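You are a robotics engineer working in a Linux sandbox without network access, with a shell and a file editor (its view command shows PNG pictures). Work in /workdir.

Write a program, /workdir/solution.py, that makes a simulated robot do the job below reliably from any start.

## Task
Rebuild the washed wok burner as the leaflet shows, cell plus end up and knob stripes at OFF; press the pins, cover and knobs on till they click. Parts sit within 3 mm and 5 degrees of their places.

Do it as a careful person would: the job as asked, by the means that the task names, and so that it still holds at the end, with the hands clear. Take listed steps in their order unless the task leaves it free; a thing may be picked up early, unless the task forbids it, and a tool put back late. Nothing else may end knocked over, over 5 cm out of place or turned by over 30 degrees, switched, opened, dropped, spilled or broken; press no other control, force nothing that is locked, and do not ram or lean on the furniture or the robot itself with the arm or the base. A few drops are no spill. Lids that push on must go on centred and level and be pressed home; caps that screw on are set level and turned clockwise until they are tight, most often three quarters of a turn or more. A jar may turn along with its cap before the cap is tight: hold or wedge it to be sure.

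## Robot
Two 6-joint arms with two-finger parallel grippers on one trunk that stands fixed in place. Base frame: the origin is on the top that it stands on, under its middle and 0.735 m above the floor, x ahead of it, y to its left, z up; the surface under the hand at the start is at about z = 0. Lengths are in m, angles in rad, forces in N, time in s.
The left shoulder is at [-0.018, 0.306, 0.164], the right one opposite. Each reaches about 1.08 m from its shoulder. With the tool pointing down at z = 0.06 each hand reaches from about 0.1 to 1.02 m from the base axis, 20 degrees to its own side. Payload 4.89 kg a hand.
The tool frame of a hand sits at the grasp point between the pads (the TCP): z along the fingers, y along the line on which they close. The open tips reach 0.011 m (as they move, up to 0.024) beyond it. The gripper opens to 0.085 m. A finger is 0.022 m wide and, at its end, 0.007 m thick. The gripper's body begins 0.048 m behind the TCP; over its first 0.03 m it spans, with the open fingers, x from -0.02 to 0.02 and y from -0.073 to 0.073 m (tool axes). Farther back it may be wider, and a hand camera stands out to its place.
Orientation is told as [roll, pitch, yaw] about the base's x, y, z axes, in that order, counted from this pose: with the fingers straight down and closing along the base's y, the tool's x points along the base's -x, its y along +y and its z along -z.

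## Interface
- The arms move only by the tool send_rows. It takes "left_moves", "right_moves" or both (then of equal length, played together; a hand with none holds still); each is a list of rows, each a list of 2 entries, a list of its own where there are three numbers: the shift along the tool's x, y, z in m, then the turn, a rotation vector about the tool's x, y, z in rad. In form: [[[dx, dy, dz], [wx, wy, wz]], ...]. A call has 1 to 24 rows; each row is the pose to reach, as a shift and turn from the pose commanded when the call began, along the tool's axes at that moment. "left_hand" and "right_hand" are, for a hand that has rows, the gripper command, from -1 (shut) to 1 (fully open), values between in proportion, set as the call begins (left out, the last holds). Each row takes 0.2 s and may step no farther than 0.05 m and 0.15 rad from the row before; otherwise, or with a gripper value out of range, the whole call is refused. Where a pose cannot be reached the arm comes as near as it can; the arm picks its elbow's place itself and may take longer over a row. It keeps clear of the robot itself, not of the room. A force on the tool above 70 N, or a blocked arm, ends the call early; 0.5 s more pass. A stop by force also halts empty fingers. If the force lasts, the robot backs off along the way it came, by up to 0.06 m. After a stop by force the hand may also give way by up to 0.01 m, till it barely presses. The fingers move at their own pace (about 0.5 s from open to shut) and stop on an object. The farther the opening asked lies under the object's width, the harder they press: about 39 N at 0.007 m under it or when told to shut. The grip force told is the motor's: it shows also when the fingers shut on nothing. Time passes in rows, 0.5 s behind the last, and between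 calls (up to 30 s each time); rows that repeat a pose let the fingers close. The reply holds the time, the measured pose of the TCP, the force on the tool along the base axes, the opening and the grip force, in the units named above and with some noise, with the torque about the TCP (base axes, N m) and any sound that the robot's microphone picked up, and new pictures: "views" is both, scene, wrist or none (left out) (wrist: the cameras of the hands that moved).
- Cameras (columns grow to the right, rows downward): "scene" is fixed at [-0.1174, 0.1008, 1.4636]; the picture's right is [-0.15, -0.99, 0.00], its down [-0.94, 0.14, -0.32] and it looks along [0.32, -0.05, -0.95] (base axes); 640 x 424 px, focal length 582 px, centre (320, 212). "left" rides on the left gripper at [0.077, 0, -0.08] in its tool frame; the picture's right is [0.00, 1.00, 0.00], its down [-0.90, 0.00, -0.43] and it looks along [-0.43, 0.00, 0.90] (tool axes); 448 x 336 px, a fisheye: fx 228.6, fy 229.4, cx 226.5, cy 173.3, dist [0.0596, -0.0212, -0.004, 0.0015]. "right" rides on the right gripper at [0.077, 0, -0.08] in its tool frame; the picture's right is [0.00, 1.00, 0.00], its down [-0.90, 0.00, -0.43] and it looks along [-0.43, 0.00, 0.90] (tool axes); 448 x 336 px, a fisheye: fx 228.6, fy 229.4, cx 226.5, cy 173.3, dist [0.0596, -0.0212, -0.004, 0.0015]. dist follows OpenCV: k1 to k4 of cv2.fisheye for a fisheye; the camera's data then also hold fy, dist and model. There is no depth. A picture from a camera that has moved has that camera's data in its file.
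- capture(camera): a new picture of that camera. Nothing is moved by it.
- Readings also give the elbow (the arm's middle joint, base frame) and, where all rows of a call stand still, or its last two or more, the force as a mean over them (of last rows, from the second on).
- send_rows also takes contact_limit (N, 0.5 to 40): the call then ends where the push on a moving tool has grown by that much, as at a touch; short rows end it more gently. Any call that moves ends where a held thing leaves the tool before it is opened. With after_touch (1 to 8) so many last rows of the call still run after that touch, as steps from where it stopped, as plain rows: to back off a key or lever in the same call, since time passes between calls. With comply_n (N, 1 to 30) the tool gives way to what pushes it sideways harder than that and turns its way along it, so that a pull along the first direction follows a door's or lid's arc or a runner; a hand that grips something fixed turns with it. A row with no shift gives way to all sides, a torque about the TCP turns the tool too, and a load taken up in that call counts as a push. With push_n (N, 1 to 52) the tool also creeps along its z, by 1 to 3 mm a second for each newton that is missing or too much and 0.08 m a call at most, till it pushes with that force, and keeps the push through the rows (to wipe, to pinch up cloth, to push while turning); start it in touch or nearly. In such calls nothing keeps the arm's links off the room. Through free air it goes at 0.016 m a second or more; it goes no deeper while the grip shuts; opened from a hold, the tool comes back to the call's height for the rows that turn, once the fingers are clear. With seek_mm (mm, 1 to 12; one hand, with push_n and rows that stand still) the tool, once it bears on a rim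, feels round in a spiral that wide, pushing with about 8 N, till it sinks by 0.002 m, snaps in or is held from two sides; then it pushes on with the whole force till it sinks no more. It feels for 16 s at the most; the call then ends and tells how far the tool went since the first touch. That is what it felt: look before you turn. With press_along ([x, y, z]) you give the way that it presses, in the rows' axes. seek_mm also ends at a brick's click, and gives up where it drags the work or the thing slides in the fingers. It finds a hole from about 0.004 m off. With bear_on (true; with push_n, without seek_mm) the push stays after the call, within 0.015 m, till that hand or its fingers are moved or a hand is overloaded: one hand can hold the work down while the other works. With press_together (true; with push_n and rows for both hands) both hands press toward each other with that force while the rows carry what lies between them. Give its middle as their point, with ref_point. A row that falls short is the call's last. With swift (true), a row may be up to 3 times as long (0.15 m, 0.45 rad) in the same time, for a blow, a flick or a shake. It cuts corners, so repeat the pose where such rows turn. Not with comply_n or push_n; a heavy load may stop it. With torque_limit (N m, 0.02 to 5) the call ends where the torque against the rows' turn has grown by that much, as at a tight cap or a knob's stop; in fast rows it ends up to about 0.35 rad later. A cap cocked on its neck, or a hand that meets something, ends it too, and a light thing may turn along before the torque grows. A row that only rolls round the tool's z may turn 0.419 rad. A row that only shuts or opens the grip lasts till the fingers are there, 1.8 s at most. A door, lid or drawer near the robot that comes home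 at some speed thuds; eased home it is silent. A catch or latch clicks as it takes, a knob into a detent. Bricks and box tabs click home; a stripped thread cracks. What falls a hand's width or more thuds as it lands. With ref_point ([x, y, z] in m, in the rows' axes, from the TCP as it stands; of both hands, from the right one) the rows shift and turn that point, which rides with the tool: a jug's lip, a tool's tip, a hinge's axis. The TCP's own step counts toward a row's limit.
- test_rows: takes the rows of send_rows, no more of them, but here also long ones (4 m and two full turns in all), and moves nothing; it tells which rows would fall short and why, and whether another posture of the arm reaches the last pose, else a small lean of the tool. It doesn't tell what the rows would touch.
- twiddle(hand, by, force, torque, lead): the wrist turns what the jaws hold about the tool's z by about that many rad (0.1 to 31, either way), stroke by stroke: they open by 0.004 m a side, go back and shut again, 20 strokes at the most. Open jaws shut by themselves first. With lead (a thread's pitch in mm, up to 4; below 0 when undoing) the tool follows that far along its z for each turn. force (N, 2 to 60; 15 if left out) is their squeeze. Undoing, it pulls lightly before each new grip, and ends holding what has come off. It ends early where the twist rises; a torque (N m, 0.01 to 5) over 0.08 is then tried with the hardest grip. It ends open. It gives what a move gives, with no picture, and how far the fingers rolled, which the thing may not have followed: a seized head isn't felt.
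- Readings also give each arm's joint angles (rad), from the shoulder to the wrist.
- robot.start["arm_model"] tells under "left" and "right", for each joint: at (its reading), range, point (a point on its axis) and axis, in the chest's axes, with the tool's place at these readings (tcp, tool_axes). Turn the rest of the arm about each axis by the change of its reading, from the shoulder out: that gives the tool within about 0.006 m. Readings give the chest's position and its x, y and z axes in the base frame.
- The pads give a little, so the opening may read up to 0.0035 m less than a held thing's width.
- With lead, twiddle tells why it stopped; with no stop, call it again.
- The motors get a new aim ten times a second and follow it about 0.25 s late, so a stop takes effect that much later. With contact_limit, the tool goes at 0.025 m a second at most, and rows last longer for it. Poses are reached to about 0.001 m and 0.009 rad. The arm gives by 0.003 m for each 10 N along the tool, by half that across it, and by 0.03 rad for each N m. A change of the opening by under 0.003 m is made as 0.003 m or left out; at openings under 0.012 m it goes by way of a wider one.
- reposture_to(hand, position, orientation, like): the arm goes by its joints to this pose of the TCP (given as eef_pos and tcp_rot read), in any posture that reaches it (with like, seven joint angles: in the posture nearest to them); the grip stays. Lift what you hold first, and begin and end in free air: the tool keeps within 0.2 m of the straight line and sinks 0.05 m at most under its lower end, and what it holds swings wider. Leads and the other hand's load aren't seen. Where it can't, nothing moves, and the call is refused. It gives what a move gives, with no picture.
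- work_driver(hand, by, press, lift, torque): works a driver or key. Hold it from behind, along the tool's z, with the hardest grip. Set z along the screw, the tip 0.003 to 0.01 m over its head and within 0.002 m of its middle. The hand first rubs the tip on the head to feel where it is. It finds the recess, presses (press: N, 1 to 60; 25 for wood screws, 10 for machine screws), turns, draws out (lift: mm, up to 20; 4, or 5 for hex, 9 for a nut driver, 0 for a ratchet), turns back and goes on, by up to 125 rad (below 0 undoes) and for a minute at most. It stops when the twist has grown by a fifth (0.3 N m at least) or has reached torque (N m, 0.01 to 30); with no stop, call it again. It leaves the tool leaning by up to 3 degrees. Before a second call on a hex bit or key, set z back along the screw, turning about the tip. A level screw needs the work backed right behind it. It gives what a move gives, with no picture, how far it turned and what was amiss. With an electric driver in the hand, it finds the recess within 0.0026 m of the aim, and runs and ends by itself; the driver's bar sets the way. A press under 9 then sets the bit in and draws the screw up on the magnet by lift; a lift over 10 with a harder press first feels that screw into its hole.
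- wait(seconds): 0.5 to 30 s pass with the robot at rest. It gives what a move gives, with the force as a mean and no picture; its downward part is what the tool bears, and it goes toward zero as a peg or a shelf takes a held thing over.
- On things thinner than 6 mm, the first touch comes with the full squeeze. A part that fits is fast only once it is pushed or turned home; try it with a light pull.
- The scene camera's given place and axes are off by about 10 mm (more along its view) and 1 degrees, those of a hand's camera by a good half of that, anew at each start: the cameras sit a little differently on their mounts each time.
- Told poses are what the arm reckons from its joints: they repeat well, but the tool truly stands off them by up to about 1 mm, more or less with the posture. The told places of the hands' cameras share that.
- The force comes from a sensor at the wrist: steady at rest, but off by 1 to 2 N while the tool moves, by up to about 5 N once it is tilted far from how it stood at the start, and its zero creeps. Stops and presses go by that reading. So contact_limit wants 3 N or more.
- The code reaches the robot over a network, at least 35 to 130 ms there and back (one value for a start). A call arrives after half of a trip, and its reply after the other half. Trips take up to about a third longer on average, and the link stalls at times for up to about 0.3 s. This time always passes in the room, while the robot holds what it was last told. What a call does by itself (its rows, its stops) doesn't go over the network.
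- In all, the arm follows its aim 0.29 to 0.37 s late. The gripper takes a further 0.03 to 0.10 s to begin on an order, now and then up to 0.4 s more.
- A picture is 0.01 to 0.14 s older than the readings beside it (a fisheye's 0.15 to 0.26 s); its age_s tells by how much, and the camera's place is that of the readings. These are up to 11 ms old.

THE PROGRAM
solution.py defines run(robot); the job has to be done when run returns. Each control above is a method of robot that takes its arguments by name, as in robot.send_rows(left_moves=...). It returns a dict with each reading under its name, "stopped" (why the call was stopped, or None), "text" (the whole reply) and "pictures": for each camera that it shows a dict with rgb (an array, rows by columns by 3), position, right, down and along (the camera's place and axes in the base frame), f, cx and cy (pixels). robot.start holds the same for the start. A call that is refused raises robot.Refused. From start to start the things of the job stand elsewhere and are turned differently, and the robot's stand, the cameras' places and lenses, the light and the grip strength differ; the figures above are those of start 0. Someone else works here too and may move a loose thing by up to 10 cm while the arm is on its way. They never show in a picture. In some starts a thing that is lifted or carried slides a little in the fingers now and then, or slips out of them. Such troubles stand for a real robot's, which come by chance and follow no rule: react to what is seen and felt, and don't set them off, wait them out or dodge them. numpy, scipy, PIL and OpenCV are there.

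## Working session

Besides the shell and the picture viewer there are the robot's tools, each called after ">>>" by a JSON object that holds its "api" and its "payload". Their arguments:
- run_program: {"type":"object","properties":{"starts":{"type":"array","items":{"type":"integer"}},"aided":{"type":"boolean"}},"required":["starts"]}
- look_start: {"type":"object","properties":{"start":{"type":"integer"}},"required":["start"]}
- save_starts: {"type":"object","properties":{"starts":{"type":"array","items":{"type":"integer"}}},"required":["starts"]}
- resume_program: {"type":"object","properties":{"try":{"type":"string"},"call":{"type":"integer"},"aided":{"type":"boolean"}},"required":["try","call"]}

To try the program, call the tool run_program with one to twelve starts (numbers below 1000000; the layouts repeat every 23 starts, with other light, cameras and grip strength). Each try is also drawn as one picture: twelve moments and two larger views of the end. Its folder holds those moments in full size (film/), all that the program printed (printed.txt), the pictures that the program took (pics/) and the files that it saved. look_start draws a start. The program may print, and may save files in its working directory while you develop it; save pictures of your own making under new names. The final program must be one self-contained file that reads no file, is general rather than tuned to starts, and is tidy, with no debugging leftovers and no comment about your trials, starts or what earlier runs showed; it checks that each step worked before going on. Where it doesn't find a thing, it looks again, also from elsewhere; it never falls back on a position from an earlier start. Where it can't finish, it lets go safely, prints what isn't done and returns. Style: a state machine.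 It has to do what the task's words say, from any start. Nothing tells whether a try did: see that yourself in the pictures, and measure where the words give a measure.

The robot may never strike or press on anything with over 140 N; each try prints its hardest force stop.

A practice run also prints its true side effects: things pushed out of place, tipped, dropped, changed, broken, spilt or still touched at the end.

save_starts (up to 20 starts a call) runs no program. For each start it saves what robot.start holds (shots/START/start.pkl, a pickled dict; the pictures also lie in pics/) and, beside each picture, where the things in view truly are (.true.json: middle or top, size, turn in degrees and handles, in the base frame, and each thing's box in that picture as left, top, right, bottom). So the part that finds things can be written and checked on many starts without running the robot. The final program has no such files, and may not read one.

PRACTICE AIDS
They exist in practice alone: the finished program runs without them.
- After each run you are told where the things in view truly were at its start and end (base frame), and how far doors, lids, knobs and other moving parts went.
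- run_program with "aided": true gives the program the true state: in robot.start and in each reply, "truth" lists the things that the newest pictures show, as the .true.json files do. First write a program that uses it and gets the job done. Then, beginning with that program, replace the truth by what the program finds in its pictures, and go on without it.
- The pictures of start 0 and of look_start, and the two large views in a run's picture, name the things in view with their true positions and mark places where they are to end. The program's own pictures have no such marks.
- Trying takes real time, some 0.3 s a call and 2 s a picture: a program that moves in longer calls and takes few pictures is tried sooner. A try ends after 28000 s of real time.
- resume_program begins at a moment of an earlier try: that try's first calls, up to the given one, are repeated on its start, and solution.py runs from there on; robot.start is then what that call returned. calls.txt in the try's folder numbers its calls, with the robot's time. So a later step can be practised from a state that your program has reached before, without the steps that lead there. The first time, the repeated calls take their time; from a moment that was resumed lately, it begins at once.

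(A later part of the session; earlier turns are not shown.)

```bash
cd /workdir; cat src/a_core* src/b_motion*
```

```text
"""Rebuilds the wok burner as its leaflet shows.

A state machine finds the case and the parts with the hand cameras, then takes each part in the
leaflet's order: look, grip, measure it in the hand, seat it by force, let go, check.
"""
import itertools
import math
from dataclasses import dataclass

import cv2
import numpy as np
from scipy.ndimage import maximum_filter
from scipy.spatial.transform import Rotation

MM = 0.001
TURN = 2 * math.pi
UP = np.array([0.0, 0.0, 1.0])
HANDS = ('left', 'right')
OTHER = {'left': 'right', 'right': 'left'}


# ---------------------------------------------------------------- poses (4 x 4 matrices)

def shift(x=0.0, y=0.0, z=0.0):
    pose = np.eye(4)
    pose[:3, 3] = x, y, z
    return pose


def turn(axis, angle):
    """A turn about the x (0), y (1) or z (2) axis."""
    i, j = (axis + 1) % 3, (axis + 2) % 3
    pose = np.eye(4)
    pose[i, i] = pose[j, j] = math.cos(angle)
    pose[j, i], pose[i, j] = math.sin(angle), -math.sin(angle)
    return pose


def twist(vector):
    """The pose for a shift (first three numbers) and a rotation vector (last three)."""
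    pose = shift(*vector[:3])
    pose[:3, :3] = cv2.Rodrigues(np.array(vector[3:6], float))[0]
    return pose


def between(a, b):
    """Shift and rotation vector that lead from pose a to pose b, in the axes of a."""
    step = inverse(a) @ b
    return step[:3, 3], Rotation.from_matrix(step[:3, :3]).as_rotvec()


def inverse(pose):
    result = np.eye(4)
    result[:3, :3] = pose[:3, :3].T
    result[:3, 3] = -pose[:3, :3].T @ pose[:3, 3]
    return result


def carry(pose, points):
    return np.asarray(points, float) @ pose[:3, :3].T + pose[:3, 3]


def norm(vectors):
    vectors = np.asarray(vectors, float)
    return np.sqrt((vectors * vectors).sum(-1))


def unit(vectors):
    return vectors / (norm(vectors)[..., None] + 1e-12)


def heading(pose):
    return math.atan2(pose[1, 0], pose[0, 0])


def tilt(pose):
    return math.acos(np.clip(pose[2, 2], -1, 1))


def wrap(angle):
    return (angle + math.pi) % TURN - math.pi


DOWN = turn(1, math.pi)


# ---------------------------------------------------------------- kinematics

BASE = np.array([0.06, 0.42, 0.164])
UPPER, FORE, WRIST, SIDE, HAND = 0.425, 0.392, 0.100, 0.134, 0.242
MIRROR = {'left': np.eye(4), 'right': np.diag([1.0, -1.0, 1.0, 1.0])}
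JOINT_LOW = np.array([-2.9, -1.6, 0.2, -1.1, 0.35, -2.98])
JOINT_HIGH = np.array([2.9, 1.9, 2.82, 4.7, 2.8, 2.98])


def link_frames(hand, q):
    """Frames of the shoulder, the upper arm, the forearm, the wrist and the tool."""
    shoulder = MIRROR[hand] @ shift(*BASE) @ turn(2, -q[0])
    upper = shoulder @ turn(1, q[1])
    fore = upper @ shift(z=UPPER) @ turn(1, q[2])
    wrist = fore @ shift(z=FORE) @ turn(1, -q[3])
    tool = (wrist @ shift(WRIST, -SIDE) @ turn(0, q[4] - math.pi / 2) @ turn(2, q[5])
            @ DOWN @ shift(z=HAND) @ MIRROR[hand])
    return shoulder, upper, fore, wrist, tool


def tool_pose(hand, q):
    return link_frames(hand, q)[-1]


def joints_for(hand, pose):
    """The elbow-up joint angles for a tool pose, or None where it is out of reach."""
    pose = MIRROR[hand] @ pose @ MIRROR[hand]
    x, y, z = pose[:3, 3] - pose[:3, 2] * HAND - BASE
    radius = math.hypot(x, y)
    if radius < SIDE + 0.02:
        return None
    pan = -math.atan2(y, x) - math.asin(SIDE / radius)
    local = turn(2, pan) @ pose @ DOWN
    pitch = math.atan2(local[0, 2], local[2, 2])
    ahead = math.sqrt(radius ** 2 - SIDE ** 2) - WRIST * math.cos(pitch)
    z += WRIST * math.sin(pitch)
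    cosine = (ahead ** 2 + z ** 2 - UPPER ** 2 - FORE ** 2) / (2 * UPPER * FORE)
    if abs(cosine) >= 1:
        return None
    elbow = math.acos(cosine)
    lift = math.atan2(ahead, z) - math.atan2(FORE * math.sin(elbow), UPPER + FORE * cosine)
    q = np.array([pan, lift, elbow, lift + elbow - pitch,
                  math.acos(np.clip(local[1, 2], -1, 1)), math.atan2(local[1, 0], local[1, 1])])
    return q if np.all((q > JOINT_LOW) & (q < JOINT_HIGH)) else None


# ---------------------------------------------------------------- the robot's body as balls

def balls(a, b, radius, count):
    return [[*point, radius] for point in np.linspace(a, b, count)]


ARM_BALLS = [np.array(link) * MM for link in (
    balls((0, 0, -100), (0, 0, 20), 62, 4),
    balls((0, -38, 0), (0, -158, 0), 61, 4) + balls((0, -138, 50), (0, -138, 400), 52, 9),
    balls((0, -27, 0), (0, -147, 0), 57, 4) + balls((0, -7, 60), (0, -7, 390), 42, 9),
    balls((0, 13, 0), (0, -127, 0), 42, 5) + balls((20, -134, 0), (110, -134, 0), 42, 3))]
ARM_ROOT, ARM_WRIST, ARM_END = 17, 30, 38
PALM_BALLS = np.array(
    balls((0, 0, -262), (0, 0, -170), 42, 4) + balls((0, 0, -145), (0, 0, -115), 39, 2)
    + balls((0, -25, -68), (0, 25, -68), 22, 3) + balls((-42, -8, -93), (-42, 8, -93), 16, 2)
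    + balls((-42, 0, -108), (50, 0, -108), 17, 2) + balls((72, 0, -98), (84, 0, -97), 19, 2)) * MM
TRUNK_BALLS = np.array(
    balls((0, 0, 0), (0, 0, 0), 52, 1) + balls((0, 0, 40), (0, 0, 70), 35, 2)
    + balls((-60, 0, 95), (68, 0, 95), 31, 6) + balls((-15, 0, 130), (-100, 0, 800), 35, 18)
    + balls((-100, -50, 850), (-100, 50, 850), 100, 2)) * MM


def fingertip(width):
    """How far the fingertips reach beyond the TCP at this opening."""
    return 0.0248 - 2.5 * (width - 0.012) ** 2


def finger_balls(width):
    side, tip = width / 2 / MM, fingertip(width) / MM
    finger = [ball for x in (-8, 0, 8) for ball in
              balls((x, side + 3.5, tip - 3.5), (x, side + 3.5, tip - 34), 3.5, 5)
              + balls((x, side + 9, tip - 10), (x, side + 9, tip - 34), 3.7, 4)]
    for x in (-7, 7):
        finger += balls((x, side + 10, tip - 46), (x, side + 20, tip - 54), 12, 2)
        finger += balls((x, side + 22, tip - 62), (x, 40 + side / 3, -68), 14, 2)
        finger += balls((x * 1.6, side + 4, tip - 49), (x * 1.6, 9 + side / 3, -50), 9, 2)
    finger = np.array(finger) * MM
    return np.vstack([finger, finger * [1, -1, 1, 1]])


def placed(pose, some_balls):
    return np.column_stack([carry(pose, some_balls[:, :3]), some_balls[:, 3]])


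def body_balls(hand, q, tool_balls):
    return np.vstack([placed(frame, link) for frame, link
                      in zip(link_frames(hand, q), ARM_BALLS + [tool_balls])])


def ball_gap(a, b):
    squares = (a[:, :3] ** 2).sum(1)[:, None] + (b[:, :3] ** 2).sum(1) - 2 * a[:, :3] @ b[:, :3].T
    return (np.sqrt(np.maximum(squares, 0)) - a[:, 3:] - b[:, 3]).min()


# ---------------------------------------------------------------- things as boxes and tubes

def box(low, high):
    """A solid: its pose, its half sizes and, for a tube, the middle radius of its wall."""
    low, high = np.array(low) * MM, np.array(high) * MM
    return shift(*(low + high) / 2), (high - low) / 2, -1.0


def tube(inner, outer, bottom, top, x=0, y=0):
    wall = (outer - inner) / 2 if inner else outer
    return (shift(x * MM, y * MM, (bottom + top) / 2 * MM),
            np.array([wall, wall, (top - bottom) / 2]) * MM, (outer - wall) * MM)


def moved(pose, solids):
    return [(pose @ place, half, middle) for place, half, middle in solids]


class Solids:
    """Answers distance and line-of-sight questions for many solids at once."""

    def __init__(self, solids):
        back = np.array([inverse(solid[0]) for solid in solids])
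        self.axes, self.offset = back[:, :3, :3].reshape(-1, 3).T, back[:, :3, 3]
        self.half = np.array([solid[1] for solid in solids])
        self.middle = np.array([solid[2] for solid in solids])
        self.round = self.middle >= 0

    def local(self, points):
        return (points @ self.axes).reshape(len(points), -1, 3) + self.offset

    def distance(self, points):
        local = np.abs(self.local(points))
        radial = np.abs(np.hypot(local[..., 0], local[..., 1]) - self.middle)
        local[..., 0] = np.where(self.round, radial, local[..., 0])
        local[:, self.round, 1] = -1
        over = local - self.half
        return (norm(np.maximum(over, 0)) + np.minimum(over.max(-1), 0)).min(1)

    def gap(self, some_balls):
        return (self.distance(some_balls[:, :3]) - some_balls[:, 3]).min()

    def hide(self, points, eye):
        """Which of the points can't be seen from the eye."""
        start = self.local(points)
        ray = self.local(eye[None]) - start + 1e-9
        half = self.half - 0.3 * MM
        near = np.minimum((-half - start) / ray, (half - start) / ray)
        far = np.maximum((-half - start) / ray, (half - start) / ray)
        enter = np.maximum(np.where(self.round, near[..., 2], near.max(-1)), 0)
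        leave = np.minimum(np.where(self.round, far[..., 2], far.min(-1)), 1)
        start, ray = start[..., :2], ray[..., :2]
        closest = np.clip(-(start * ray).sum(-1) / (ray * ray).sum(-1), enter, leave)
        radii = [norm(start + ray * t[..., None]) for t in (closest, enter, leave)]
        in_wall = ((radii[0] < self.middle + half[:, 0])
                   & (np.maximum(radii[1], radii[2]) > self.middle - half[:, 0]))
        return ((enter < leave) & (in_wall | ~self.round)).any(1)


# ---------------------------------------------------------------- moving the arms

OPEN = 0.085
OWN_GAP = 0.034
TRAVEL_GAP = 0.02
PARKED = np.array([0, -0.5, 1.0, 0.5, TURN / 4, 0])


class Trouble(Exception):
    """A step did not work out; the state machine decides what to try next."""


class Arms:
    """Plans and runs the arms' moves and keeps their latest readings."""

    def __init__(self, robot):
        self.robot = robot
        self.reply = robot.start
        self.load = {hand: np.zeros((0, 4)) for hand in HANDS}
        self.random = np.random.default_rng(0)

    def pose(self, hand):
        pose = shift(*self.reply[hand + '_eef_pos'])
        pose[:3, :3] = Rotation.from_euler('xyz', self.reply[hand + '_tcp_rot']).as_matrix()
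        return pose @ DOWN

    def joints(self, hand):
        return np.delete(np.array(self.reply[hand + '_joint angles']), 2)

    def parked(self, hand):
        return np.abs(self.joints(hand) - PARKED).max() < 0.05

    def width(self, hand):
        return self.reply[hand + '_width']

    def force(self, hand):
        return np.array(self.reply[hand + '_wrist_force'])

    def tool_balls(self, hand, width=None):
        fingers = finger_balls(self.width(hand) if width is None else width)
        return np.vstack([PALM_BALLS, fingers, self.load[hand]])

    def balls(self, hand):
        return body_balls(hand, self.joints(hand), self.tool_balls(hand))

    def gauge(self, hand, solids, tool_balls=None, other_joints=None):
        """A function of joint angles: the gap to the solids, and the spare gap to the robot."""
        other = OTHER[hand]
        tool_balls = self.tool_balls(hand) if tool_balls is None else tool_balls
        other_joints = self.joints(other) if other_joints is None else other_joints
        others = body_balls(other, other_joints, self.tool_balls(other))
        others = np.vstack([others, TRUNK_BALLS - [0, 0, 0, 0.008]])

        def gaps(q):
            body = body_balls(hand, q, tool_balls)
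            own = min(ball_gap(body[ARM_WRIST:], body[:ARM_ROOT]), ball_gap(body[4:], others))
            return solids.gap(body[8:]), own - OWN_GAP
        return gaps

    def route(self, hand, start, goal, gaps):
        """Joint waypoints from the start to the goal that keep clear, or None."""
        least = np.minimum(np.minimum(gaps(start), gaps(goal)) - 0.004, [TRAVEL_GAP, 0])

        def clear(path):
            steps = spread(path, 0.04)
            return all(np.all(gaps(q) >= least) for q in steps[::5] + steps)

        def raised(q, height):
            return joints_for(hand, shift(z=height) @ tool_pose(hand, q))

        if clear([start, goal]):
            return [start, goal]
        tops = [tool_pose(hand, q)[2, 3] for q in (start, goal)]
        for height in (0, 0.04, 0.1, 0.2):
            path = [start, raised(start, max(tops) + height - tops[0]),
                    raised(goal, max(tops) + height - tops[1]), goal]
            if all(q is not None for q in path) and clear(path):
                return path
        for attempt in range(300):
            vias = [start + (goal - start) * share + self.detour(0.2 + attempt / 400)
                    for share in ((0.5,), (0.1, 0.9))[attempt % 2]]
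            path = [start, *np.clip(vias, JOINT_LOW, JOINT_HIGH), goal]
            if clear(path):
                return path
        return None

    def detour(self, size):
        """A random change of the joints that keeps the tool's lean."""
        pan, lift, elbow = self.random.normal(0, size, 3)
        return np.array([pan, lift, elbow, lift + elbow, 0, 0])

    def rows(self, hand, poses):
        here = self.pose(hand)
        return [[part.tolist() for part in between(here, pose)] for pose in poses]

    def reaches(self, hand, poses):
        """Asks the robot whether it can pass through these poses."""
        poses = [poses[i] for i in np.unique(np.linspace(0, len(poses) - 1, 24).round().astype(int))]
        try:
            reply = self.robot.test_rows(**{hand + '_moves': self.rows(hand, poses)})
        except self.robot.Refused:
            return False
        return 'every row' in reply['text']

    def send(self, hand, poses, width=None, **options):
        """Runs the poses as rows and tells why they were stopped, if they were."""
        if width is not None:
            options[hand + '_hand'] = float(np.clip(2 * width / OPEN - 1, -1, 1))
        for first in range(0, len(poses), 24):
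            options[hand + '_moves'] = self.rows(hand, poses[first:first + 24])
            try:
                self.reply = self.robot.send_rows(**options)
            except self.robot.Refused as refusal:
                raise Trouble(f'a move was refused: {refusal}') from refusal
            if self.reply['stopped']:
                return self.reply['stopped']
            if 'out of reach' in self.reply['text']:
                return 'out of reach'
        return None

    def line(self, hand, goal, step=0.04, rest=1, **options):
        """Moves the tool straight to a pose."""
        here = self.pose(hand)
        move, spin = between(here, goal)
        count = max(1, math.ceil(max(norm(move) / step, norm(spin) / 0.13)))
        poses = [here @ twist(np.r_[move, spin] * i / count) for i in range(1, count + 1)]
        return self.send(hand, poses + [goal] * rest, **options)

    def grip(self, hand, width, rest=3):
        return self.send(hand, [self.pose(hand)] * rest, width=width)

    def follow(self, hand, path, rest=2, **options):
        """Moves the arm along joint waypoints, setting off and arriving gently."""
        offset = self.pose(hand) @ inverse(tool_pose(hand, path[0]))
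        fine = [offset @ tool_pose(hand, q) for q in spread(path, 0.008)]
        steps = [between(a, b) for a, b in zip(fine, fine[1:])]
        way = np.cumsum([0] + [max(norm(move) / 0.04, norm(spin) / 0.13) for move, spin in steps])
        marks = np.linspace(0.35, way[-1] - 0.3, math.ceil(way[-1] + 0.35)) if way[-1] > 0.7 else []
        poses = [fine[i] for i in np.searchsorted(way, marks)]
        return self.send(hand, poses + [fine[-1]] * (rest + 1), **options)


def spread(path, step):
    """The joint path with points no farther apart than the step."""
    points = [path[0]]
    for a, b in zip(path, path[1:]):
        points += list(np.linspace(a, b, math.ceil(np.abs(b - a).max() / step) + 1)[1:])
    return points
```

```bash
cd /workdir; cat src/c_models* src/d_parts* src/e_vision*
```

```text
# ---------------------------------------------------------------- edge models (sizes in mm)
# An edge sample is five vectors: its place, its direction, the normals of its two faces and,
# in the fifth, whether it shows when both faces are turned to the eye.

def edge_samples(points, tangents, first, second, sharp):
    vectors = np.broadcast_arrays(np.asarray(points) * MM, tangents, first, second, float(sharp))
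    return np.stack(vectors, -2).reshape(-1, 5, 3)


def straight(a, b, first, second, step=4):
    a, b = np.array(a, float), np.array(b, float)
    count = int(np.clip(norm(b - a) / step, 2, 24))
    points = a + (b - a) * ((np.arange(count) + 0.5) / count)[:, None]
    return edge_samples(points, unit(b - a), np.array(first), np.array(second), True)


def turned(profile, x=0, y=0):
    """Edges of a round body; the (radius, height) profile runs with the material on its left."""
    profile = np.array(profile, float)
    steps = np.diff(profile, axis=0)
    normals = unit(steps[:, ::-1] * [1, -1])

    def around(pairs, angles):
        radius, height = np.reshape(pairs, (-1, 2)).T[:, :, None]
        return np.stack(np.broadcast_arrays(radius * np.cos(angles), radius * np.sin(angles), height), -1)

    edges = []
    for corner, first, second in zip(profile[1:], normals, normals[1:]):
        angles = np.linspace(0, TURN, int(np.clip(corner[0] * 2, 10, 90)), endpoint=False)
        edges.append(edge_samples(around(corner, angles) + [x, y, 0], around((1, 0), angles + TURN / 4),
                                  around(first, angles), around(second, angles), first @ second < 0.8))
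    angles = np.linspace(0, TURN, 48, endpoint=False)
    for corner, step, normal in zip(profile, steps, normals):
        if normal[0] > 0.3:
            count = math.ceil(norm(step) / 3.5)
            points = corner + step * ((np.arange(count) + 0.5) / count)[:, None]
            edges.append(edge_samples(around(points, angles) + [x, y, 0], around(unit(step), angles),
                                      around(normal, angles - TURN / 96),
                                      around(normal, angles + TURN / 96), False))
    return np.vstack(edges)


def slab(outline, near, far):
    """Edges of a plate between two values of y; its (x, z) outline runs anticlockwise."""
    corners = np.insert(np.array(outline, float), 1, 0, axis=1)
    following = np.roll(corners, -1, 0)
    normals = unit((following - corners)[:, ::-1] * [1, 0, -1])
    across = np.array([0.0, 1.0, 0.0])
    edges = []
    for a, b, normal, before in zip(corners, following, normals, np.roll(normals, 1, 0)):
        edges += [straight(a + across * near, b + across * near, normal, -across),
                  straight(a + across * far, b + across * far, normal, across),
                  straight(a + across * near, a + across * far, normal, before)]
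    return np.vstack(edges)


def block(low, high):
    (x0, y0, z0), (x1, y1, z1) = low, high
    return slab([(x0, z0), (x1, z0), (x1, z1), (x0, z1)], y0, y1)


def edges_moved(pose, edges):
    result = edges.copy()
    result[:, :4] = edges[:, :4] @ pose[:3, :3].T
    result[:, 0] += pose[:3, 3]
    return result


class Model:
    """The shape of a thing: edges to match in pictures and solids to keep clear of."""

    def __init__(self, edges, solids):
        self.edges, self.solids = np.vstack(edges), solids
        self.bulk = Solids(solids)
        low, high = self.edges[:, 0].min(0), self.edges[:, 0].max(0)
        self.middle, self.size = (low + high) / 2, norm(high - low) / 2

    def outline(self, eye):
        """The edges seen from an eye given in the thing's frame, and which of them are contours."""
        sight = eye - self.edges[:, 0]
        first, second = ((self.edges[:, face] * sight).sum(1) > 0 for face in (2, 3))
        shown = np.flatnonzero((first != second) | (first & (self.edges[:, 4, 0] > 0)))
        shown = shown[~self.bulk.hide(self.edges[shown, 0], eye)]
        return self.edges[shown, 0], self.edges[shown, 1], (first != second)[shown]


# ---------------------------------------------------------------- the things of the job (mm)
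# The case's frame stands on the table under the brass post, with x from the knobs to the burner.

DECK = 70.5
SOCKETS = ((-19, 58.6), (-19, -58.6))
SPINDLES = ((-157, -15), (-157, -92))
WELL = (-152, 98)
SLOTS = [turn(2, k * TURN / 5) for k in range(5)]
RACK = [(0, 48 * k) for k in range(-2, 3)]
HOLDERS = ((-86, 100), (-86, 50))
STANDS = ((-176, 100), (-176, 28))


def case_model():
    corners = [(125, 135, DECK), (-195, 135, DECK), (-195, -135, DECK), (125, -135, DECK)]
    edges = [straight(a, b, UP, unit(np.cross(np.subtract(b, a), UP)))
             for a, b in zip(corners, corners[1:] + corners[:1])]
    edges += [turned([(119, DECK), (118, DECK), (118, 100), (108, 100), (108, 99)]),
              turned([(13, DECK), (12, DECK), (12, 98.5), (0, 98.5)]),
              turned([(22, DECK), (20.8, DECK), (20.8, 71.4), (17.2, 71.4), (17.2, 71)], *WELL)]
    solids = [box((-195, -135, 0), (125, 135, DECK)), tube(108, 118, DECK, 100), tube(0, 12, DECK, 98.5)]
    for place in SOCKETS:
        edges.append(turned([(9, DECK), (7.5, DECK), (7.5, 82), (3.6, 82), (3.6, 81.9)], *place))
        solids.append(tube(0, 7.5, DECK, 82, *place))
    for place in SPINDLES:
        edges.append(turned([(13, DECK), (12, DECK), (12, 78), (3.9, 78), (3.9, 95.4), (0, 95.4)], *place))
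        solids += [tube(0, 12, DECK, 78, *place), tube(0, 3.9, DECK, 95.4, *place)]
    for slot, side in itertools.product(SLOTS, (-1, 1)):
        y, inward = 3.5 * side, (0, -side, 0)
        edges.append(edges_moved(slot, np.vstack([
            straight((109, y, 100), (117, y, 100), UP, inward, 2),
            straight((108, y, 91), (108, y, 99), (-1, 0, 0), inward, 2),
            straight((118, y, 91), (118, y, 99), (1, 0, 0), inward, 2)])))
    return Model(edges, solids)


def mat_model():
    blocks = [((-214, -135, 0), (66, 135, 8))] + [((x - 4, -114, 8), (x + 4, 114, 22)) for x in (1.5, 30.5)]
    edges = [block(*corners) for corners in blocks]
    edges += [turned([(9, 8), (8.4, 8), (8.4, 22), (3.4, 22), (3.4, 21.9)], *place) for place in HOLDERS]
    solids = [box(*corners) for corners in blocks] + [tube(0, 8.4, 8, 22, *place) for place in HOLDERS]
    return Model(edges, solids + [tube(0, 20, 8, 15, *place) for place in STANDS])


def leaflet_model():
    corners = [(0, 205, 5), (0, -205, 5), (150, -205, 265), (150, 205, 265)]
    front = unit(np.array([-260.0, 0, 150]))
    edges = [straight(a, b, front, -front) for a, b in zip(corners, corners[1:] + corners[:1])]
    return Model(edges, moved(turn(1, math.pi / 6), [box((-2, -215, -20), (120, 215, 310))]))


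def knob_model():
    stripe = [straight((3, y, 24), (17, y, 24), UP, UP, 1.5) for y in (-2, 2)]
    return Model([turned([(0, 0), (18.9, 0), (18.9, 23.4), (18.3, 24), (0, 24)])] + stripe * 2,
                 [tube(0, 18.6, 0, 24)])


CASE, MAT, LEAFLET = case_model(), mat_model(), leaflet_model()
PIN = Model([turned([(0, 0), (2.5, 0), (2.5, 10), (5.9, 10), (5.9, 33), (3.5, 36), (1.5, 36), (1.5, 43), (0, 43)])],
            [tube(0, 2.5, 0, 10), tube(0, 5.9, 10, 33), tube(0, 1.5, 33, 43)])
PAN = Model([turned([(72.3, 0), (106, 0), (106, 3), (76.4, 3), (76.4, 20), (72.3, 20), (72.3, 0), (73, 0)])],
            [tube(72.3, 106, 0, 3), tube(72.3, 76.4, 0, 20)])
HEAD = Model([turned([(13, 0), (49.8, 0), (49.8, 22), (34.5, 22), (34.5, 25), (31, 25), (31, 22), (17.3, 22),
                      (17.3, 44), (13, 44), (13, 0), (14, 0)])],
             [tube(13, 49.8, 0, 22), tube(31, 34.5, 22, 25), tube(13, 17.3, 22, 44)])
RING = Model([turned([(36.2, 0), (51.8, 0), (51.8, 16), (36.2, 16), (36.2, 0), (37, 0)])], [tube(36.2, 51.8, 0, 16)])
BURNER = Model([turned([(0, 0), (12, 0), (12, 8), (19.9, 8), (19.9, 18.8), (14, 21), (0, 22)])],
               [tube(0, 12, 0, 8), tube(0, 19.9, 8, 19), tube(0, 13, 19, 21)])
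ARM = Model([slab([(-35.6, 45.6), (-16.3, 37.6), (-8.2, 11.3), (13.8, 11.3), (13.8, 24), (24.8, 24), (24.8, 11.3),
                   (36, 11.3), (36, 64), (25, 68.2), (-35.6, 52)], -3, 3)],
            [box((-8, -3, 11.3), (13.8, 3, 24)), box((24.8, -3, 11.3), (36, 3, 64)), box((-12, -3, 24), (36, 3, 58)),
             box((-35.6, -3, 45.6), (-12, 3, 52)), box((12, -3, 58), (34, 3, 64.5))])
CELL = Model([turned([(0, 0), (16.4, 0), (16.4, 58.7), (15.6, 59.5), (4.6, 59.5), (4.6, 61), (0, 61)]),
              turned([(16.4, 42.5), (16.4, 42.6), (16.3, 42.6)])], [tube(0, 16.2, 0, 59.5)])
COVER = Model([turned([(0, 0), (21.3, 0), (21.3, 18.3), (15, 20.2), (0, 21)])], [tube(0, 21.3, 0, 18.5)])
BEZEL = Model([turned([(12.7, 0), (23.8, 0), (23.8, 9), (12.7, 9), (12.7, 0), (13, 0)])], [tube(12.7, 23.8, 0, 9)])
KNOB = knob_model()


def seats(places, height):
    return [shift(x * MM, y * MM, height * MM) for x, y in places]


@dataclass(eq=False)
class Kind:
    """What the program knows of one kind of part; lengths in mm."""
    name: str
    model: Model
    colour: str           # what it looks like in the slice at the height below
    level: float
    seats: list           # where it belongs, in the case's frame
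    entry: float          # how far it goes in from the first place where it can catch
    thickness: float      # between the pads
    band: tuple           # from which height to which the pads may hold it
    wall: float = 0       # how far from its axis the pads hold it
    round: bool = True
    topples: bool = False
    press: float = 0      # the push in N that clicks it home
    homes: tuple = ()     # where the mat has a place for it, in the mat's frame


MIDDLE = [(0, 0)]
KINDS = [
    Kind('drip pan', PAN, 'blue', 2, seats(MIDDLE, DECK), 30, 4.2, (5, 20), wall=74.3),
    Kind('white spark pin', PIN, 'speck', 22, seats(SOCKETS[:1], 72), 10, 12, (21, 33),
         topples=True, press=25, homes=seats(HOLDERS, 12)),
    Kind('copper flame sensor', PIN, 'copper', 22, seats(SOCKETS[1:], 72), 10, 12, (21, 33),
         topples=True, press=25, homes=seats(HOLDERS, 12)),
    Kind('burner head', HEAD, None, 22, seats(MIDDLE, DECK), 28, 35, (28, 44)),
    Kind('flame ring', RING, 'brass', 16, seats(MIDDLE, DECK + 22), 4, 16, (5, 16), wall=43.3),
    Kind('centre burner', BURNER, 'brass', 18.8, seats(MIDDLE, DECK + 36), 8, 40, (9, 19)),
    Kind('support arm', ARM, 'dark', 48, [slot @ shift(93.7 * MM, 0, 64 * MM) for slot in SLOTS],
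         25, 6, (42, 64), wall=17, round=False, topples=True, homes=seats(RACK, 0)),
    Kind('cell', CELL, 'red', 14, seats([WELL], 25), 46, 33, (48, 59), topples=True),
    Kind('cell cover', COVER, 'dark', 18.3, seats([WELL], 71), 14, 43, (7, 18), press=25),
    Kind('bezel', BEZEL, None, 9, seats(SPINDLES, DECK), 8, 48, (1.5, 9), homes=seats(STANDS, 15)),
    Kind('knob', KNOB, 'dark', 24, seats(SPINDLES, 80), 15, 38, (8, 24), round=False, press=25)]


# ---------------------------------------------------------------- pictures

def ramp(values, low, high):
    return np.clip((values - low) / (high - low), 0, 1)


def sample(image, pixels):
    pixels = np.asarray(pixels, np.float32)
    flat = pixels.reshape(-1, pixels.shape[-2], 2)
    values = cv2.remap(image, flat, None, cv2.INTER_LINEAR, borderMode=cv2.BORDER_REPLICATE)
    return values.reshape(pixels.shape[:-1] + image.shape[2:])


def grain(image, floor):
    """Edge directions as doubled angles, near length 1 wherever the edge is above the floor."""
    dx, dy = (cv2.Sobel(image, -1, *order, scale=1 / 8) for order in ((1, 0), (0, 1)))
    xx, yy, xy = (dx * dx).mean(2), (dy * dy).mean(2), (dx * dy).mean(2)
    return np.dstack([xx - yy, 2 * xy]) / (xx + yy + floor ** 2)[..., None]


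def doubled(directions):
    x, y = directions[..., 0], directions[..., 1]
    return np.stack([x * x - y * y, 2 * x * y], -1)


class View:
    """A hand camera's picture, with white balance and exposure taken out."""

    def __init__(self, picture, hand, mounts, robot_balls):
        self.hand, self.mounts, self.robot_balls = hand, mounts, robot_balls
        self.told = shift(*picture['position'])
        axes = np.column_stack([picture[axis] for axis in ('right', 'down', 'along')])
        self.told[:3, :3] = Rotation.from_matrix(axes).as_matrix()
        self.focal = np.array([picture['f'], picture['fy']])
        self.centre = np.array([picture['cx'], picture['cy']])
        self.bend = [*picture['dist'][::-1], 1]
        image = cv2.GaussianBlur(picture['rgb'].astype(np.float32), (0, 0), 0.7)
        some = image[::4, ::4].reshape(-1, 3)
        level = some.mean(1)
        pale = some[(level > np.percentile(level, 55)) & (level < np.percentile(level, 90))]
        self.image = image / np.median(pale, 0)
        self.grain = grain(self.image, 0.018)
        self.depth, self.depth_mount = None, None

    @property
    def pose(self):
        return self.told @ self.mounts[self.hand]

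    @property
    def eye(self):
        return self.pose[:3, 3]

    def project(self, points):
        local = carry(inverse(self.pose), points)
        radius = norm(local[..., :2]) + 1e-12
        angle = np.arctan2(radius, local[..., 2])
        scale = angle * np.polyval(self.bend, np.minimum(angle, 1.3) ** 2) / radius
        return self.centre + self.focal * local[..., :2] * scale[..., None]

    def robot_depth(self):
        """For every other pixel, how far off the robot's own body is."""
        if self.depth_mount is not self.mounts[self.hand]:
            rows, columns = self.image.shape[:2]
            flat = (np.dstack(np.meshgrid(np.arange(0, columns, 2), np.arange(0, rows, 2)))
                    - self.centre) / self.focal
            angles = np.linspace(0, 1.3, 50)
            angle = np.interp(norm(flat), angles * np.polyval(self.bend, angles ** 2), angles)
            rays = np.dstack([unit(flat) * np.sin(angle)[..., None], np.cos(angle)])
            rays = rays.astype(np.float32)
            self.depth = np.where(norm(flat) < 1.1, 9, 0).astype(np.float32)
            for *centre, radius in placed(inverse(self.pose), self.robot_balls):
                distance, radius = norm(centre), radius + 1.2 * MM
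                if centre[2] > 0 and distance > radius + 0.01:
                    hit = rays @ np.float32(centre) > math.sqrt(distance ** 2 - radius ** 2)
                    self.depth[hit & (self.depth > distance - radius)] = distance - radius
            self.depth_mount = self.mounts[self.hand]
        return self.depth

    def sees(self, points):
        """The points' pixels, and which of them are in the picture and not behind the robot."""
        pixels = self.project(points)
        limit = np.array(self.image.shape[1::-1]) - 4
        inside = np.all((pixels > 3) & (pixels < limit), -1)
        cells = (np.clip(pixels, 0, limit) / 2 + 0.5).astype(int)
        return pixels, inside & (self.robot_depth()[cells[..., 1], cells[..., 0]] > norm(points - self.eye))

    def outline(self, model, pose, hiders=None):
        """A thing's visible edge points, their pixels, normals and pixel shifts per metre."""
        points, tangents, contour = model.outline(carry(inverse(pose), self.eye))
        points, tangents = carry(pose, points), tangents @ pose[:3, :3].T
        pixels, seen = self.sees(points)
        if hiders is not None and seen.any():
            seen[seen] = ~hiders.hide(points[seen], self.eye)
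        points, pixels, tangents, contour = points[seen], pixels[seen], tangents[seen], contour[seen]
        slopes = (self.project(points[:, None] + 1e-5 * np.eye(3)) - pixels[:, None]) / 1e-5
        normals = unit(np.einsum('ni,nij->nj', tangents, slopes))[:, ::-1] * [1, -1]
        return points, pixels, normals, slopes, contour

    def nearest_edges(self, pixels, normals, reach):
        """How far along each normal an edge lies, and how strong it is."""
        offsets = np.arange(-reach - 1, reach + 1.1, 0.5)
        line = pixels[:, None] + normals[:, None] * offsets[:, None]
        values = sample(self.image, line)
        slope = norm(values[:, 2:] - values[:, :-2]) / math.sqrt(3)
        before, middle, after, offsets = slope[:, :-2], slope[:, 1:-1], slope[:, 2:], offsets[2:-2]
        aligned = (sample(self.grain, line[:, 2:-2]) * doubled(normals)[:, None]).sum(-1)
        peaks = np.where((middle >= before) & (middle > after) & (aligned > 0.15), middle, 0)
        pick = np.arange(len(pixels)), np.argmax(np.sqrt(peaks) * np.exp(-(offsets / reach) ** 2), 1)
        bend = np.minimum(before[pick] - 2 * middle[pick] + after[pick], -1e-6)
        fine = np.clip((before[pick] - after[pick]) / bend, -1, 1) / 4
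        return offsets[pick[1]] + fine, peaks[pick]


def nudged(pose, pivot, change):
    """The pose after a shift and a turn about a pivot, both along the base's axes."""
    return shift(*pivot) @ twist(change) @ shift(*-pivot) @ pose


def fit(model, pose, views, slack, hiders=None, reaches=(5, 3, 2, 1.5), axes=None, calibrate=False):
    """Moves a pose until the model's edges lie on those in the views.

    slack tells how far the pose may be off: in m along, then in rad about, the given axes.
    With calibrate, the mount of the views' camera is fitted too.
    """
    axes = np.eye(3) if axes is None else axes
    both = np.kron(np.eye(2), axes)
    stiffness = 1 / np.r_[slack, [5 * MM] * 3, [0.012] * 3][:12 if calibrate else 6] ** 2
    total = np.zeros(len(stiffness))
    for reach in reaches:
        pivot = carry(pose, model.middle)
        rows, misses, weights = [], [], []
        for view in views:
            points, pixels, normals, slopes, contour = view.outline(model, pose, hiders)
            if len(points) < 6:
                continue
            miss, strength = view.nearest_edges(pixels, normals, reach)
            pull = np.einsum('nij,nj->ni', slopes, normals)
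            row = np.hstack([pull, np.cross(points - pivot, pull)]) @ both
            if calibrate:
                camera = np.hstack([pull, np.cross(points - view.eye, pull)])
                row = np.hstack([row, -camera @ np.kron(np.eye(2), view.pose[:3, :3])])
            rows.append(row)
            misses.append(miss)
            weights.append(ramp(strength, 0.005, 0.05) * np.where(contour | (reach < 2.5), 1, 0.4))
        if not rows:
            break
        rows, misses, weights = np.vstack(rows), np.hstack(misses), np.hstack(weights)
        step = np.zeros(len(stiffness))
        for width in np.array([0.8, 0.5, 0.3, 0.25]) * reach:
            trust = weights / (1 + ((misses - rows @ step) / width) ** 2)
            step = np.linalg.solve(rows.T * trust @ rows + np.diag(stiffness),
                                   rows.T @ (trust * misses) - stiffness * total)
        total += step
        pose = nudged(pose, pivot, both @ step[:6])
        if calibrate:
            views[0].mounts[views[0].hand] = views[0].mounts[views[0].hand] @ twist(step[6:])
    return pose


def match(model, pose, views, hiders=None):
    """The share of a thing's visible edges that the views bear out."""
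    found = looked = 0
    for view in views:
        _, pixels, normals, _, contour = view.outline(model, pose, hiders)
        if len(pixels) >= 6:
            miss, strength = view.nearest_edges(pixels, normals, 2)
            weight = np.where(contour, 1, 0.3)
            found += (weight * ramp(strength, 0.005, 0.025) * ramp(-np.abs(miss), -1.5, -0.7)).sum()
            looked += weight.sum()
    return found / (looked + 10)


def best_shift(model, pose, views, shifts, hiders=None):
    """Tries small shifts of a pose; gives the best one's score and pose."""
    scores, looked = np.zeros(len(shifts)), 10
    for view in views:
        _, pixels, normals, slopes, contour = view.outline(model, pose, hiders)
        if len(pixels) >= 6:
            every = slice(None, None, len(pixels) // 120 + 1)
            tried = pixels[every] + np.einsum('ki,nij->knj', shifts, slopes[every])
            weight = np.where(contour[every], 1, 0.3)
            scores += (sample(view.grain, tried) * doubled(normals[every])).sum(-1) @ weight
            looked += weight.sum()
    best = np.argmax(scores)
    return scores[best] / looked, shift(*shifts[best]) @ pose
```

```bash
cd /workdir; cat src/f_scene* 
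```

```text
# ---------------------------------------------------------------- finding things

CELL_SIZE = 0.002
GOOD_MATCH = 0.5
STANDING = [0.01, 0.01, 1e-6, 1e-6, 1e-6, 0.2]
LOOSE = [0.01, 0.01, 0.01, 0.3, 0.3, 0.3]


def colour_map(image, colour):
    """How much each pixel of a balanced picture looks like the named colour."""
    red, green, blue = np.moveaxis(image, -1, 0)
    if colour == 'dark':
        return ramp(-image.max(-1), -0.55, -0.35)
    if colour == 'speck':
        level = np.log(image.mean(-1) + 0.05)
        return ramp(np.abs(cv2.GaussianBlur(level, (0, 0), 1) - cv2.GaussianBlur(level, (0, 0), 3.5)), 0.005, 0.05)
    if colour == 'teal':
        return ramp((green - red) / (green + red + 0.1), 0.005, 0.035) * ramp(green, 0.3, 0.5)
    warmth = (red - blue) / (red + blue + 0.1)
    if colour == 'blue':
        return ramp(-warmth, 0.1, 0.22)
    hue = (green - blue) / np.maximum(red - blue, 0.01)
    low, high = {'red': (-0.4, 0.2), 'copper': (0.15, 0.52), 'brass': (0.52, 1.1)}[colour]
    return ramp(warmth, 0.12, 0.3) * ramp(hue, low - 0.05, low + 0.05) * ramp(-hue, -high - 0.05, -high + 0.05)


def flat_grid(xs, ys, height=0.0):
    return np.stack(np.broadcast_arrays(np.asarray(xs)[None, :], np.asarray(ys)[:, None], height), -1)


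def nearby(reach, step):
    offsets = np.arange(-reach, reach + step / 2, step)
    return flat_grid(offsets, offsets).reshape(-1, 3)


def chart(views, area, height, colour, hiders):
    """Colour and edge directions on a level plane, as all the views together show them."""
    coarse = flat_grid(*(np.arange(low, high, 4 * CELL_SIZE) for low, high in area), height)
    size = (coarse.shape[1] * 4, coarse.shape[0] * 4)
    total, weights = np.zeros((*size[::-1], 3), np.float32), np.full(size[::-1], 0.1, np.float32)
    for view in views:
        pixels, seen = view.sees(coarse)
        distance = norm(coarse - view.eye)
        seen &= distance < 0.6
        if seen.any():
            seen[seen] = ~hiders.hide(coarse[seen], view.eye)
            weight = cv2.erode(np.float32(seen * np.minimum(0.3 / distance, 1.3) ** 3), np.ones((2, 2)))
            weight = cv2.resize(weight, size)
            flat = sample(view.image, cv2.resize(np.float32(pixels), size))
            total[..., :2] += grain(flat, 0.025) * weight[..., None]
            if colour:
                total[..., 2] += colour_map(flat, colour) * weight
            weights += weight
    return total / weights[..., None], coarse[0, 0] - [1.5 * CELL_SIZE, 1.5 * CELL_SIZE, 0]


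def stencil(model, level, spin):
    """What a chart shows of a thing, sliced at a level: its rims and its coloured area."""
    half = math.ceil((np.hypot(*model.edges[:, 0, :2].T).max() + 0.012) / CELL_SIZE)
    offsets = np.arange(-half, half + 1) * CELL_SIZE
    grid = flat_grid(offsets, offsets, level - 0.5 * MM)
    distance = model.bulk.distance(carry(turn(2, -spin), grid.reshape(-1, 3))).reshape(grid.shape[:2])
    inside, around = distance < 0, (distance > 0.003) & (distance < 0.011)
    kernel = np.zeros(grid.shape, np.float32)
    kernel[..., 2] = inside / inside.sum() - 0.7 * around / around.sum()
    edges = edges_moved(turn(2, spin), model.edges)
    rims = edges[(np.abs(edges[:, 0, 2] - level) < 0.8 * MM) & (np.abs(edges[:, 1, 2]) < 0.1)]
    for place, tangent in rims[:, :2]:
        column, row = np.round(place[:2] / CELL_SIZE).astype(int) + half
        kernel[row, column, :2] -= doubled(tangent) / len(rims)
    return kernel


def spots(model, colour, level, spins, views, area, floor, hiders, count):
    """The likeliest poses of a thing that stands on a floor at the given height."""
    evidence, corner = chart(views, area, floor + level, colour, hiders)
    responses = [cv2.filter2D(evidence[..., channel], -1, kernel[..., channel], borderType=cv2.BORDER_CONSTANT)
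                 for kernel in (stencil(model, level, spin) for spin in spins) for channel in range(3)]
    responses = np.reshape(responses, (len(spins), 3, *evidence.shape[:2]))
    rims, tint = responses[:, :2].sum(1), responses[:, 2]
    responses = np.minimum(tint + rims, 2 * tint) if colour else rims
    best = responses.max(0)
    rows, columns = np.nonzero((best == maximum_filter(best, 9)) & (best > 0.15))
    order = np.argsort(-best[rows, columns])[:count]
    return [shift(corner[0] + column * CELL_SIZE, corner[1] + row * CELL_SIZE, floor)
            @ turn(2, spins[responses[:, row, column].argmax()]) for row, column in zip(rows[order], columns[order])]


def peaks(scores, count):
    """The highest peaks of scores that go round a circle."""
    found = np.flatnonzero(scores == maximum_filter(scores, 9, mode='wrap'))
    return found[np.argsort(-scores[found])][:count]


def closest(views, point, count=5):
    """The nearest views that show a point."""
    shown = [view for view in views if view.sees(point[None])[1][0]]
    return sorted(shown, key=lambda view: norm(view.eye - point))[:count]


def stripe_turned(pose, views):
    """A knob's pose, turned so that its x runs along the white stripe, and how clear that is."""
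    angles = np.linspace(0, TURN, 120, endpoint=False)
    radii = np.linspace(5, 16, 8)[:, None] * MM
    points = carry(pose, np.stack(np.broadcast_arrays(radii * np.cos(angles), radii * np.sin(angles), 0.024), -1))
    total, counts = np.zeros(len(angles)), np.full(len(angles), 0.5)
    for view in views:
        pixels, seen = view.sees(points)
        level = sample(view.image, pixels).mean(-1)
        sides = np.maximum(np.roll(level, 12, 1), np.roll(level, -12, 1))
        total += ((level - sides) / (level + sides + 0.1) * seen).sum(0)
        counts += seen.sum(0)
    score = total / counts
    near = np.abs(wrap(angles - angles[score.argmax()])) < 0.3
    mean = (np.maximum(score - score.max() / 2, 0) * near * np.exp(1j * angles)).sum()
    return pose @ turn(2, np.angle(mean)), score.max()


@dataclass(eq=False)
class Part:
    kind: Kind
    pose: np.ndarray = None      # None while it isn't known to lie anywhere
    seat: np.ndarray = None      # in the case's frame, once it sits there

    @property
    def middle(self):
        return carry(self.pose, self.kind.model.middle)


class Scene:
    """What is known of the table and the things on it."""

    def __init__(self, robot_balls):
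        self.mounts = {hand: np.eye(4) for hand in HANDS}
        self.case = self.mat = self.leaflet = None
        self.parts = [Part(kind) for kind in KINDS for _ in kind.seats]
        low = (robot_balls[:, :3] - robot_balls[:, 3:]).min(0)
        high = (robot_balls[:, :3] + robot_balls[:, 3:]).max(0)
        self.far = max(high[0], 0.7)
        self.right, self.left = min(low[1], -BASE[1] - 0.1), max(high[1], BASE[1] + 0.1)

    @property
    def area(self):
        return (-0.06, self.far), (self.right, self.left)

    def fixtures(self):
        solids = [box((-2000, -2000, -100), (2000, 2000, 0))]
        for model, pose in ((CASE, self.case), (MAT, self.mat), (LEAFLET, self.leaflet)):
            solids += moved(pose, model.solids) if pose is not None else []
        return solids

    def things(self, *without):
        return self.fixtures() + [solid for part in self.parts if part.pose is not None and part not in without
                                  for solid in moved(part.pose, part.kind.model.solids)]

    def walls(self):
        return [box((-2000, -3000, 0), (2000, self.right / MM, 2000)),
                box((-2000, self.left / MM, 0), (2000, 3000, 2000)),
                box((self.far / MM, -2000, 0), (3000, 2000, 2000))]

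    def find_walls(self, views):
        """The table's edges, where the bright top meets the darker walls."""
        def edge(places, others, across):
            points = flat_grid(places, others) if across == 0 else flat_grid(others, places).swapaxes(0, 1)
            total, counts = 0, 10
            for view in views:
                pixels, seen = view.sees(points)
                level = np.log(sample(view.image, pixels).mean(-1) + 0.05)
                seen = seen[:, :-4] & seen[:, 4:]
                total += (np.clip(level[:, :-4] - level[:, 4:], -0.3, 0.3) * seen).sum(0)
                counts += seen.sum(0)
            score = total / counts
            return places[score.argmax() + 2] if score.max() > 0.13 else None

        along = np.arange(0, 0.6, 0.02)
        found = (edge(np.arange(-0.45, -1.2, -0.002), along, 1), edge(np.arange(0.45, 1.2, 0.002), along, 1),
                 edge(np.arange(0.6, 1.0, 0.002), np.arange(-0.5, 0, 0.02), 0))
        self.right, self.left, self.far = (old if new is None else new for old, new
                                           in zip((self.right, self.left, self.far), found))
        return dict(zip(('right', 'left', 'far'), found))

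    def burner_spots(self, views):
        """The likeliest places of the case's black ring."""
        return spots(CASE, 'dark', 0.1, [0], views, self.area, 0, Solids(self.walls()), 2)

    def find_case(self, hand, views):
        """Tries every heading of the case, and keeps the first that bears a close fit."""
        own = [view for view in views if view.hand == hand]
        for spot in self.burner_spots(own):
            near = closest(own, carry(spot, [0, 0, 0.1]), 4)
            poses = [spot @ turn(2, spin) for spin in np.arange(0, TURN, 0.07)]
            scores = np.array([sum(best_shift(CASE, pose, [view], nearby(0.016, 0.002))[0] for view in near)
                               for pose in poses])
            for index in peaks(scores, 2):
                self.case = poses[index]
                if self.calibrate(hand, views):
                    return True
                self.case = None
        return False

    def calibrate(self, hand, views):
        """Fits the case and the way that this hand's camera sits on its mount."""
        own = [view for view in views if view.hand == hand]
        case = self.case
        for reaches in ((14, 12, 10, 8, 6), (6, 4, 3), (3, 2, 1.5)):
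            case = fit(CASE, case, own, STANDING, reaches=reaches, calibrate=True)
        trace('calibrate', hand, match(CASE, case, own), case[:2, 3], heading(case))  # dev
        if match(CASE, case, own) < 0.68:
            self.mounts[hand] = np.eye(4)
            return False
        self.case = case
        return True

    def find_leaflet(self, views):
        hiders = Solids(moved(self.case, CASE.solids))
        score, pose = max((best_shift(LEAFLET, shift(x, y), views, nearby(0.03, 0.004), hiders)
                           for x in self.far - np.array([0.17, 0.23])
                           for y in np.arange(self.right + 0.23, self.left - 0.2, 0.06)), key=lambda entry: entry[0])
        self.leaflet = pose if score > 0.2 else None

    def find_mat(self, views):
        """Finds the drying board by its colour, and its heading by its edges and the racked arms."""
        self.mat = None
        hiders = Solids(self.things())
        evidence, corner = chart(views, self.area, 0.008, 'teal', hiders)
        teal = cv2.GaussianBlur(np.float32(evidence[..., 2] > 0.2), (0, 0), 40, borderType=cv2.BORDER_CONSTANT)
        middle = corner + CELL_SIZE * np.r_[np.unravel_index(teal.argmax(), teal.shape)[::-1], 0]
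        near = closest(views, middle, 5)
        scores, poses = zip(*(best_shift(MAT, shift(*middle[:2]) @ turn(2, spin) @ shift(*-MAT.middle[:2]),
                                         near, nearby(0.036, 0.003), hiders) for spin in np.arange(0, TURN, 0.045)))
        best = 0.3
        for index in peaks(np.array(scores), 4):
            pose = fit(MAT, poses[index], near, STANDING, hiders)
            racked = np.mean([match(ARM, pose @ place, near, hiders) for place in seats(RACK, 0)])
            score = match(MAT, pose, near, hiders) + racked - 0.15
            trace('mat', score, racked, pose[:2, 3], heading(pose))  # dev
            if score > best:
                best, self.mat = score, pose

    def floor_under(self, point):
        """The height of the table, the mat or the deck there."""
        heights = np.arange(0, 0.11, 0.5 * MM) + 0.25 * MM
        column = np.column_stack(np.broadcast_arrays(point[0], point[1], heights))
        return heights[np.argmax(Solids(self.fixtures()).distance(column) > 0)] - 0.25 * MM

    def homes(self, kind):
        return [] if self.mat is None else [self.mat @ home for home in kind.homes]

    def measure(self, kind, pose, views, hiders):
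        """Refines a part's pose; it is taken to stand level unless a lean fits clearly better."""
        model = kind.model
        middle = carry(pose, model.middle)
        level = shift(*middle[:2]) @ turn(2, heading(pose)) @ shift(*-model.middle[:2])
        level[2, 3] = self.floor_under(middle)
        for home in self.homes(kind):
            if norm((home - level)[:2, 3]) < 0.008:
                level[2, 3] = home[2, 3]
        results = []
        for start, slack, handicap in ((level, STANDING, 0), (pose, LOOSE, 0.07)):
            start = best_shift(model, start, views, nearby(0.006, 0.0015), hiders)[1]
            if model is KNOB:
                start = stripe_turned(fit(model, start, views, slack, hiders, (4, 3)), views)[0]
            result = fit(model, start, views, slack, hiders, (4, 3, 2, 1.5))
            results.append((match(model, result, views, hiders) - handicap, result))
        score, pose = max(results, key=lambda entry: entry[0])
        if model in (KNOB, COVER) and (stripe_turned(pose, views)[1] > 0.1) != (model is KNOB):
            score -= 0.3
        return score, pose

    def toppled(self, kind, pose, views, hiders):
        """The best poses for a part that leans or lies where an upright one was guessed."""
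        model, tried = kind.model, []
        x, y, _ = carry(pose, model.middle)
        floor = self.floor_under((x, y))
        for lean, spin in itertools.product((0.5, 0.95, TURN / 4), np.arange(0, TURN, TURN / 18)):
            rest = turn(2, spin) @ turn(0, lean) @ shift(*-model.middle)
            rest = shift(x, y, floor - carry(rest, model.edges[:, 0])[:, 2].min()) @ rest
            tried.append(best_shift(model, rest, views[:3], nearby(0.012, 0.002), hiders))
        return [pose for _, pose in sorted(tried, key=lambda entry: -entry[0])[:4]]

    def candidates(self, kind, views, area, floors, count):
        hiders = Solids(self.things())
        level = kind.level * MM
        spins = np.arange(0, TURN, 0.26) if kind.model is ARM else [0]
        guesses = self.homes(kind) + [spot for floor in floors for spot in spots(
            kind.model, kind.colour, level, spins, views, area, floor, hiders, count)]
        found = []
        for guess in guesses:
            near = closest(views, carry(guess, [0, 0, level]))
            if near and all(score < 0.7 or norm((pose - guess)[:2, 3]) > 0.015 for score, pose in found):
                results = [self.measure(kind, guess, near, hiders)]
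                if kind.topples and results[0][0] < 0.6:
                    results += [self.measure(kind, pose, near, hiders) for pose in self.toppled(kind, guess, near, hiders)]
                found.append(max(results, key=lambda entry: entry[0]))
        return found

    def vacant(self, kind, pose):
        """Whether a part could be there without running into what is known."""
        cores = [carry(pose @ place, [max(middle, 0), 0, 0]) for place, _, middle in kind.model.solids]
        solids = [solid for solid in self.things() + self.walls() if solid[0][2, 3] > 0.016 or solid[2] >= 0]
        return Solids(solids).distance(np.array(cores)).min() > -0.5 * MM

    def find_parts(self, views, area=None, floors=(0.004,), wanted=None):
        """Looks for the parts whose places aren't known, the plainest kinds first."""
        for colours in (('blue', 'brass', 'red', 'copper'), ('dark', None), ('speck',)):
            missing = [part for part in wanted or self.parts if part.pose is None and part.kind.colour in colours]
            found = [(score, kind, pose) for kind in dict.fromkeys(part.kind for part in missing)
                     for score, pose in self.candidates(kind, views, area or self.area, floors, len(kind.seats) + 4)]
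            for score, kind, pose in sorted(found, key=lambda entry: -entry[0]):
                part = next((part for part in missing if part.kind is kind and part.pose is None), None)
                ok = part and score > GOOD_MATCH and self.vacant(kind, pose)
                trace(kind.name, round(score, 2), (carry(pose, kind.model.middle) / MM).round(), round(tilt(pose), 2), 'TAKEN' if ok else '')  # dev
                if ok:
                    part.pose = pose
```

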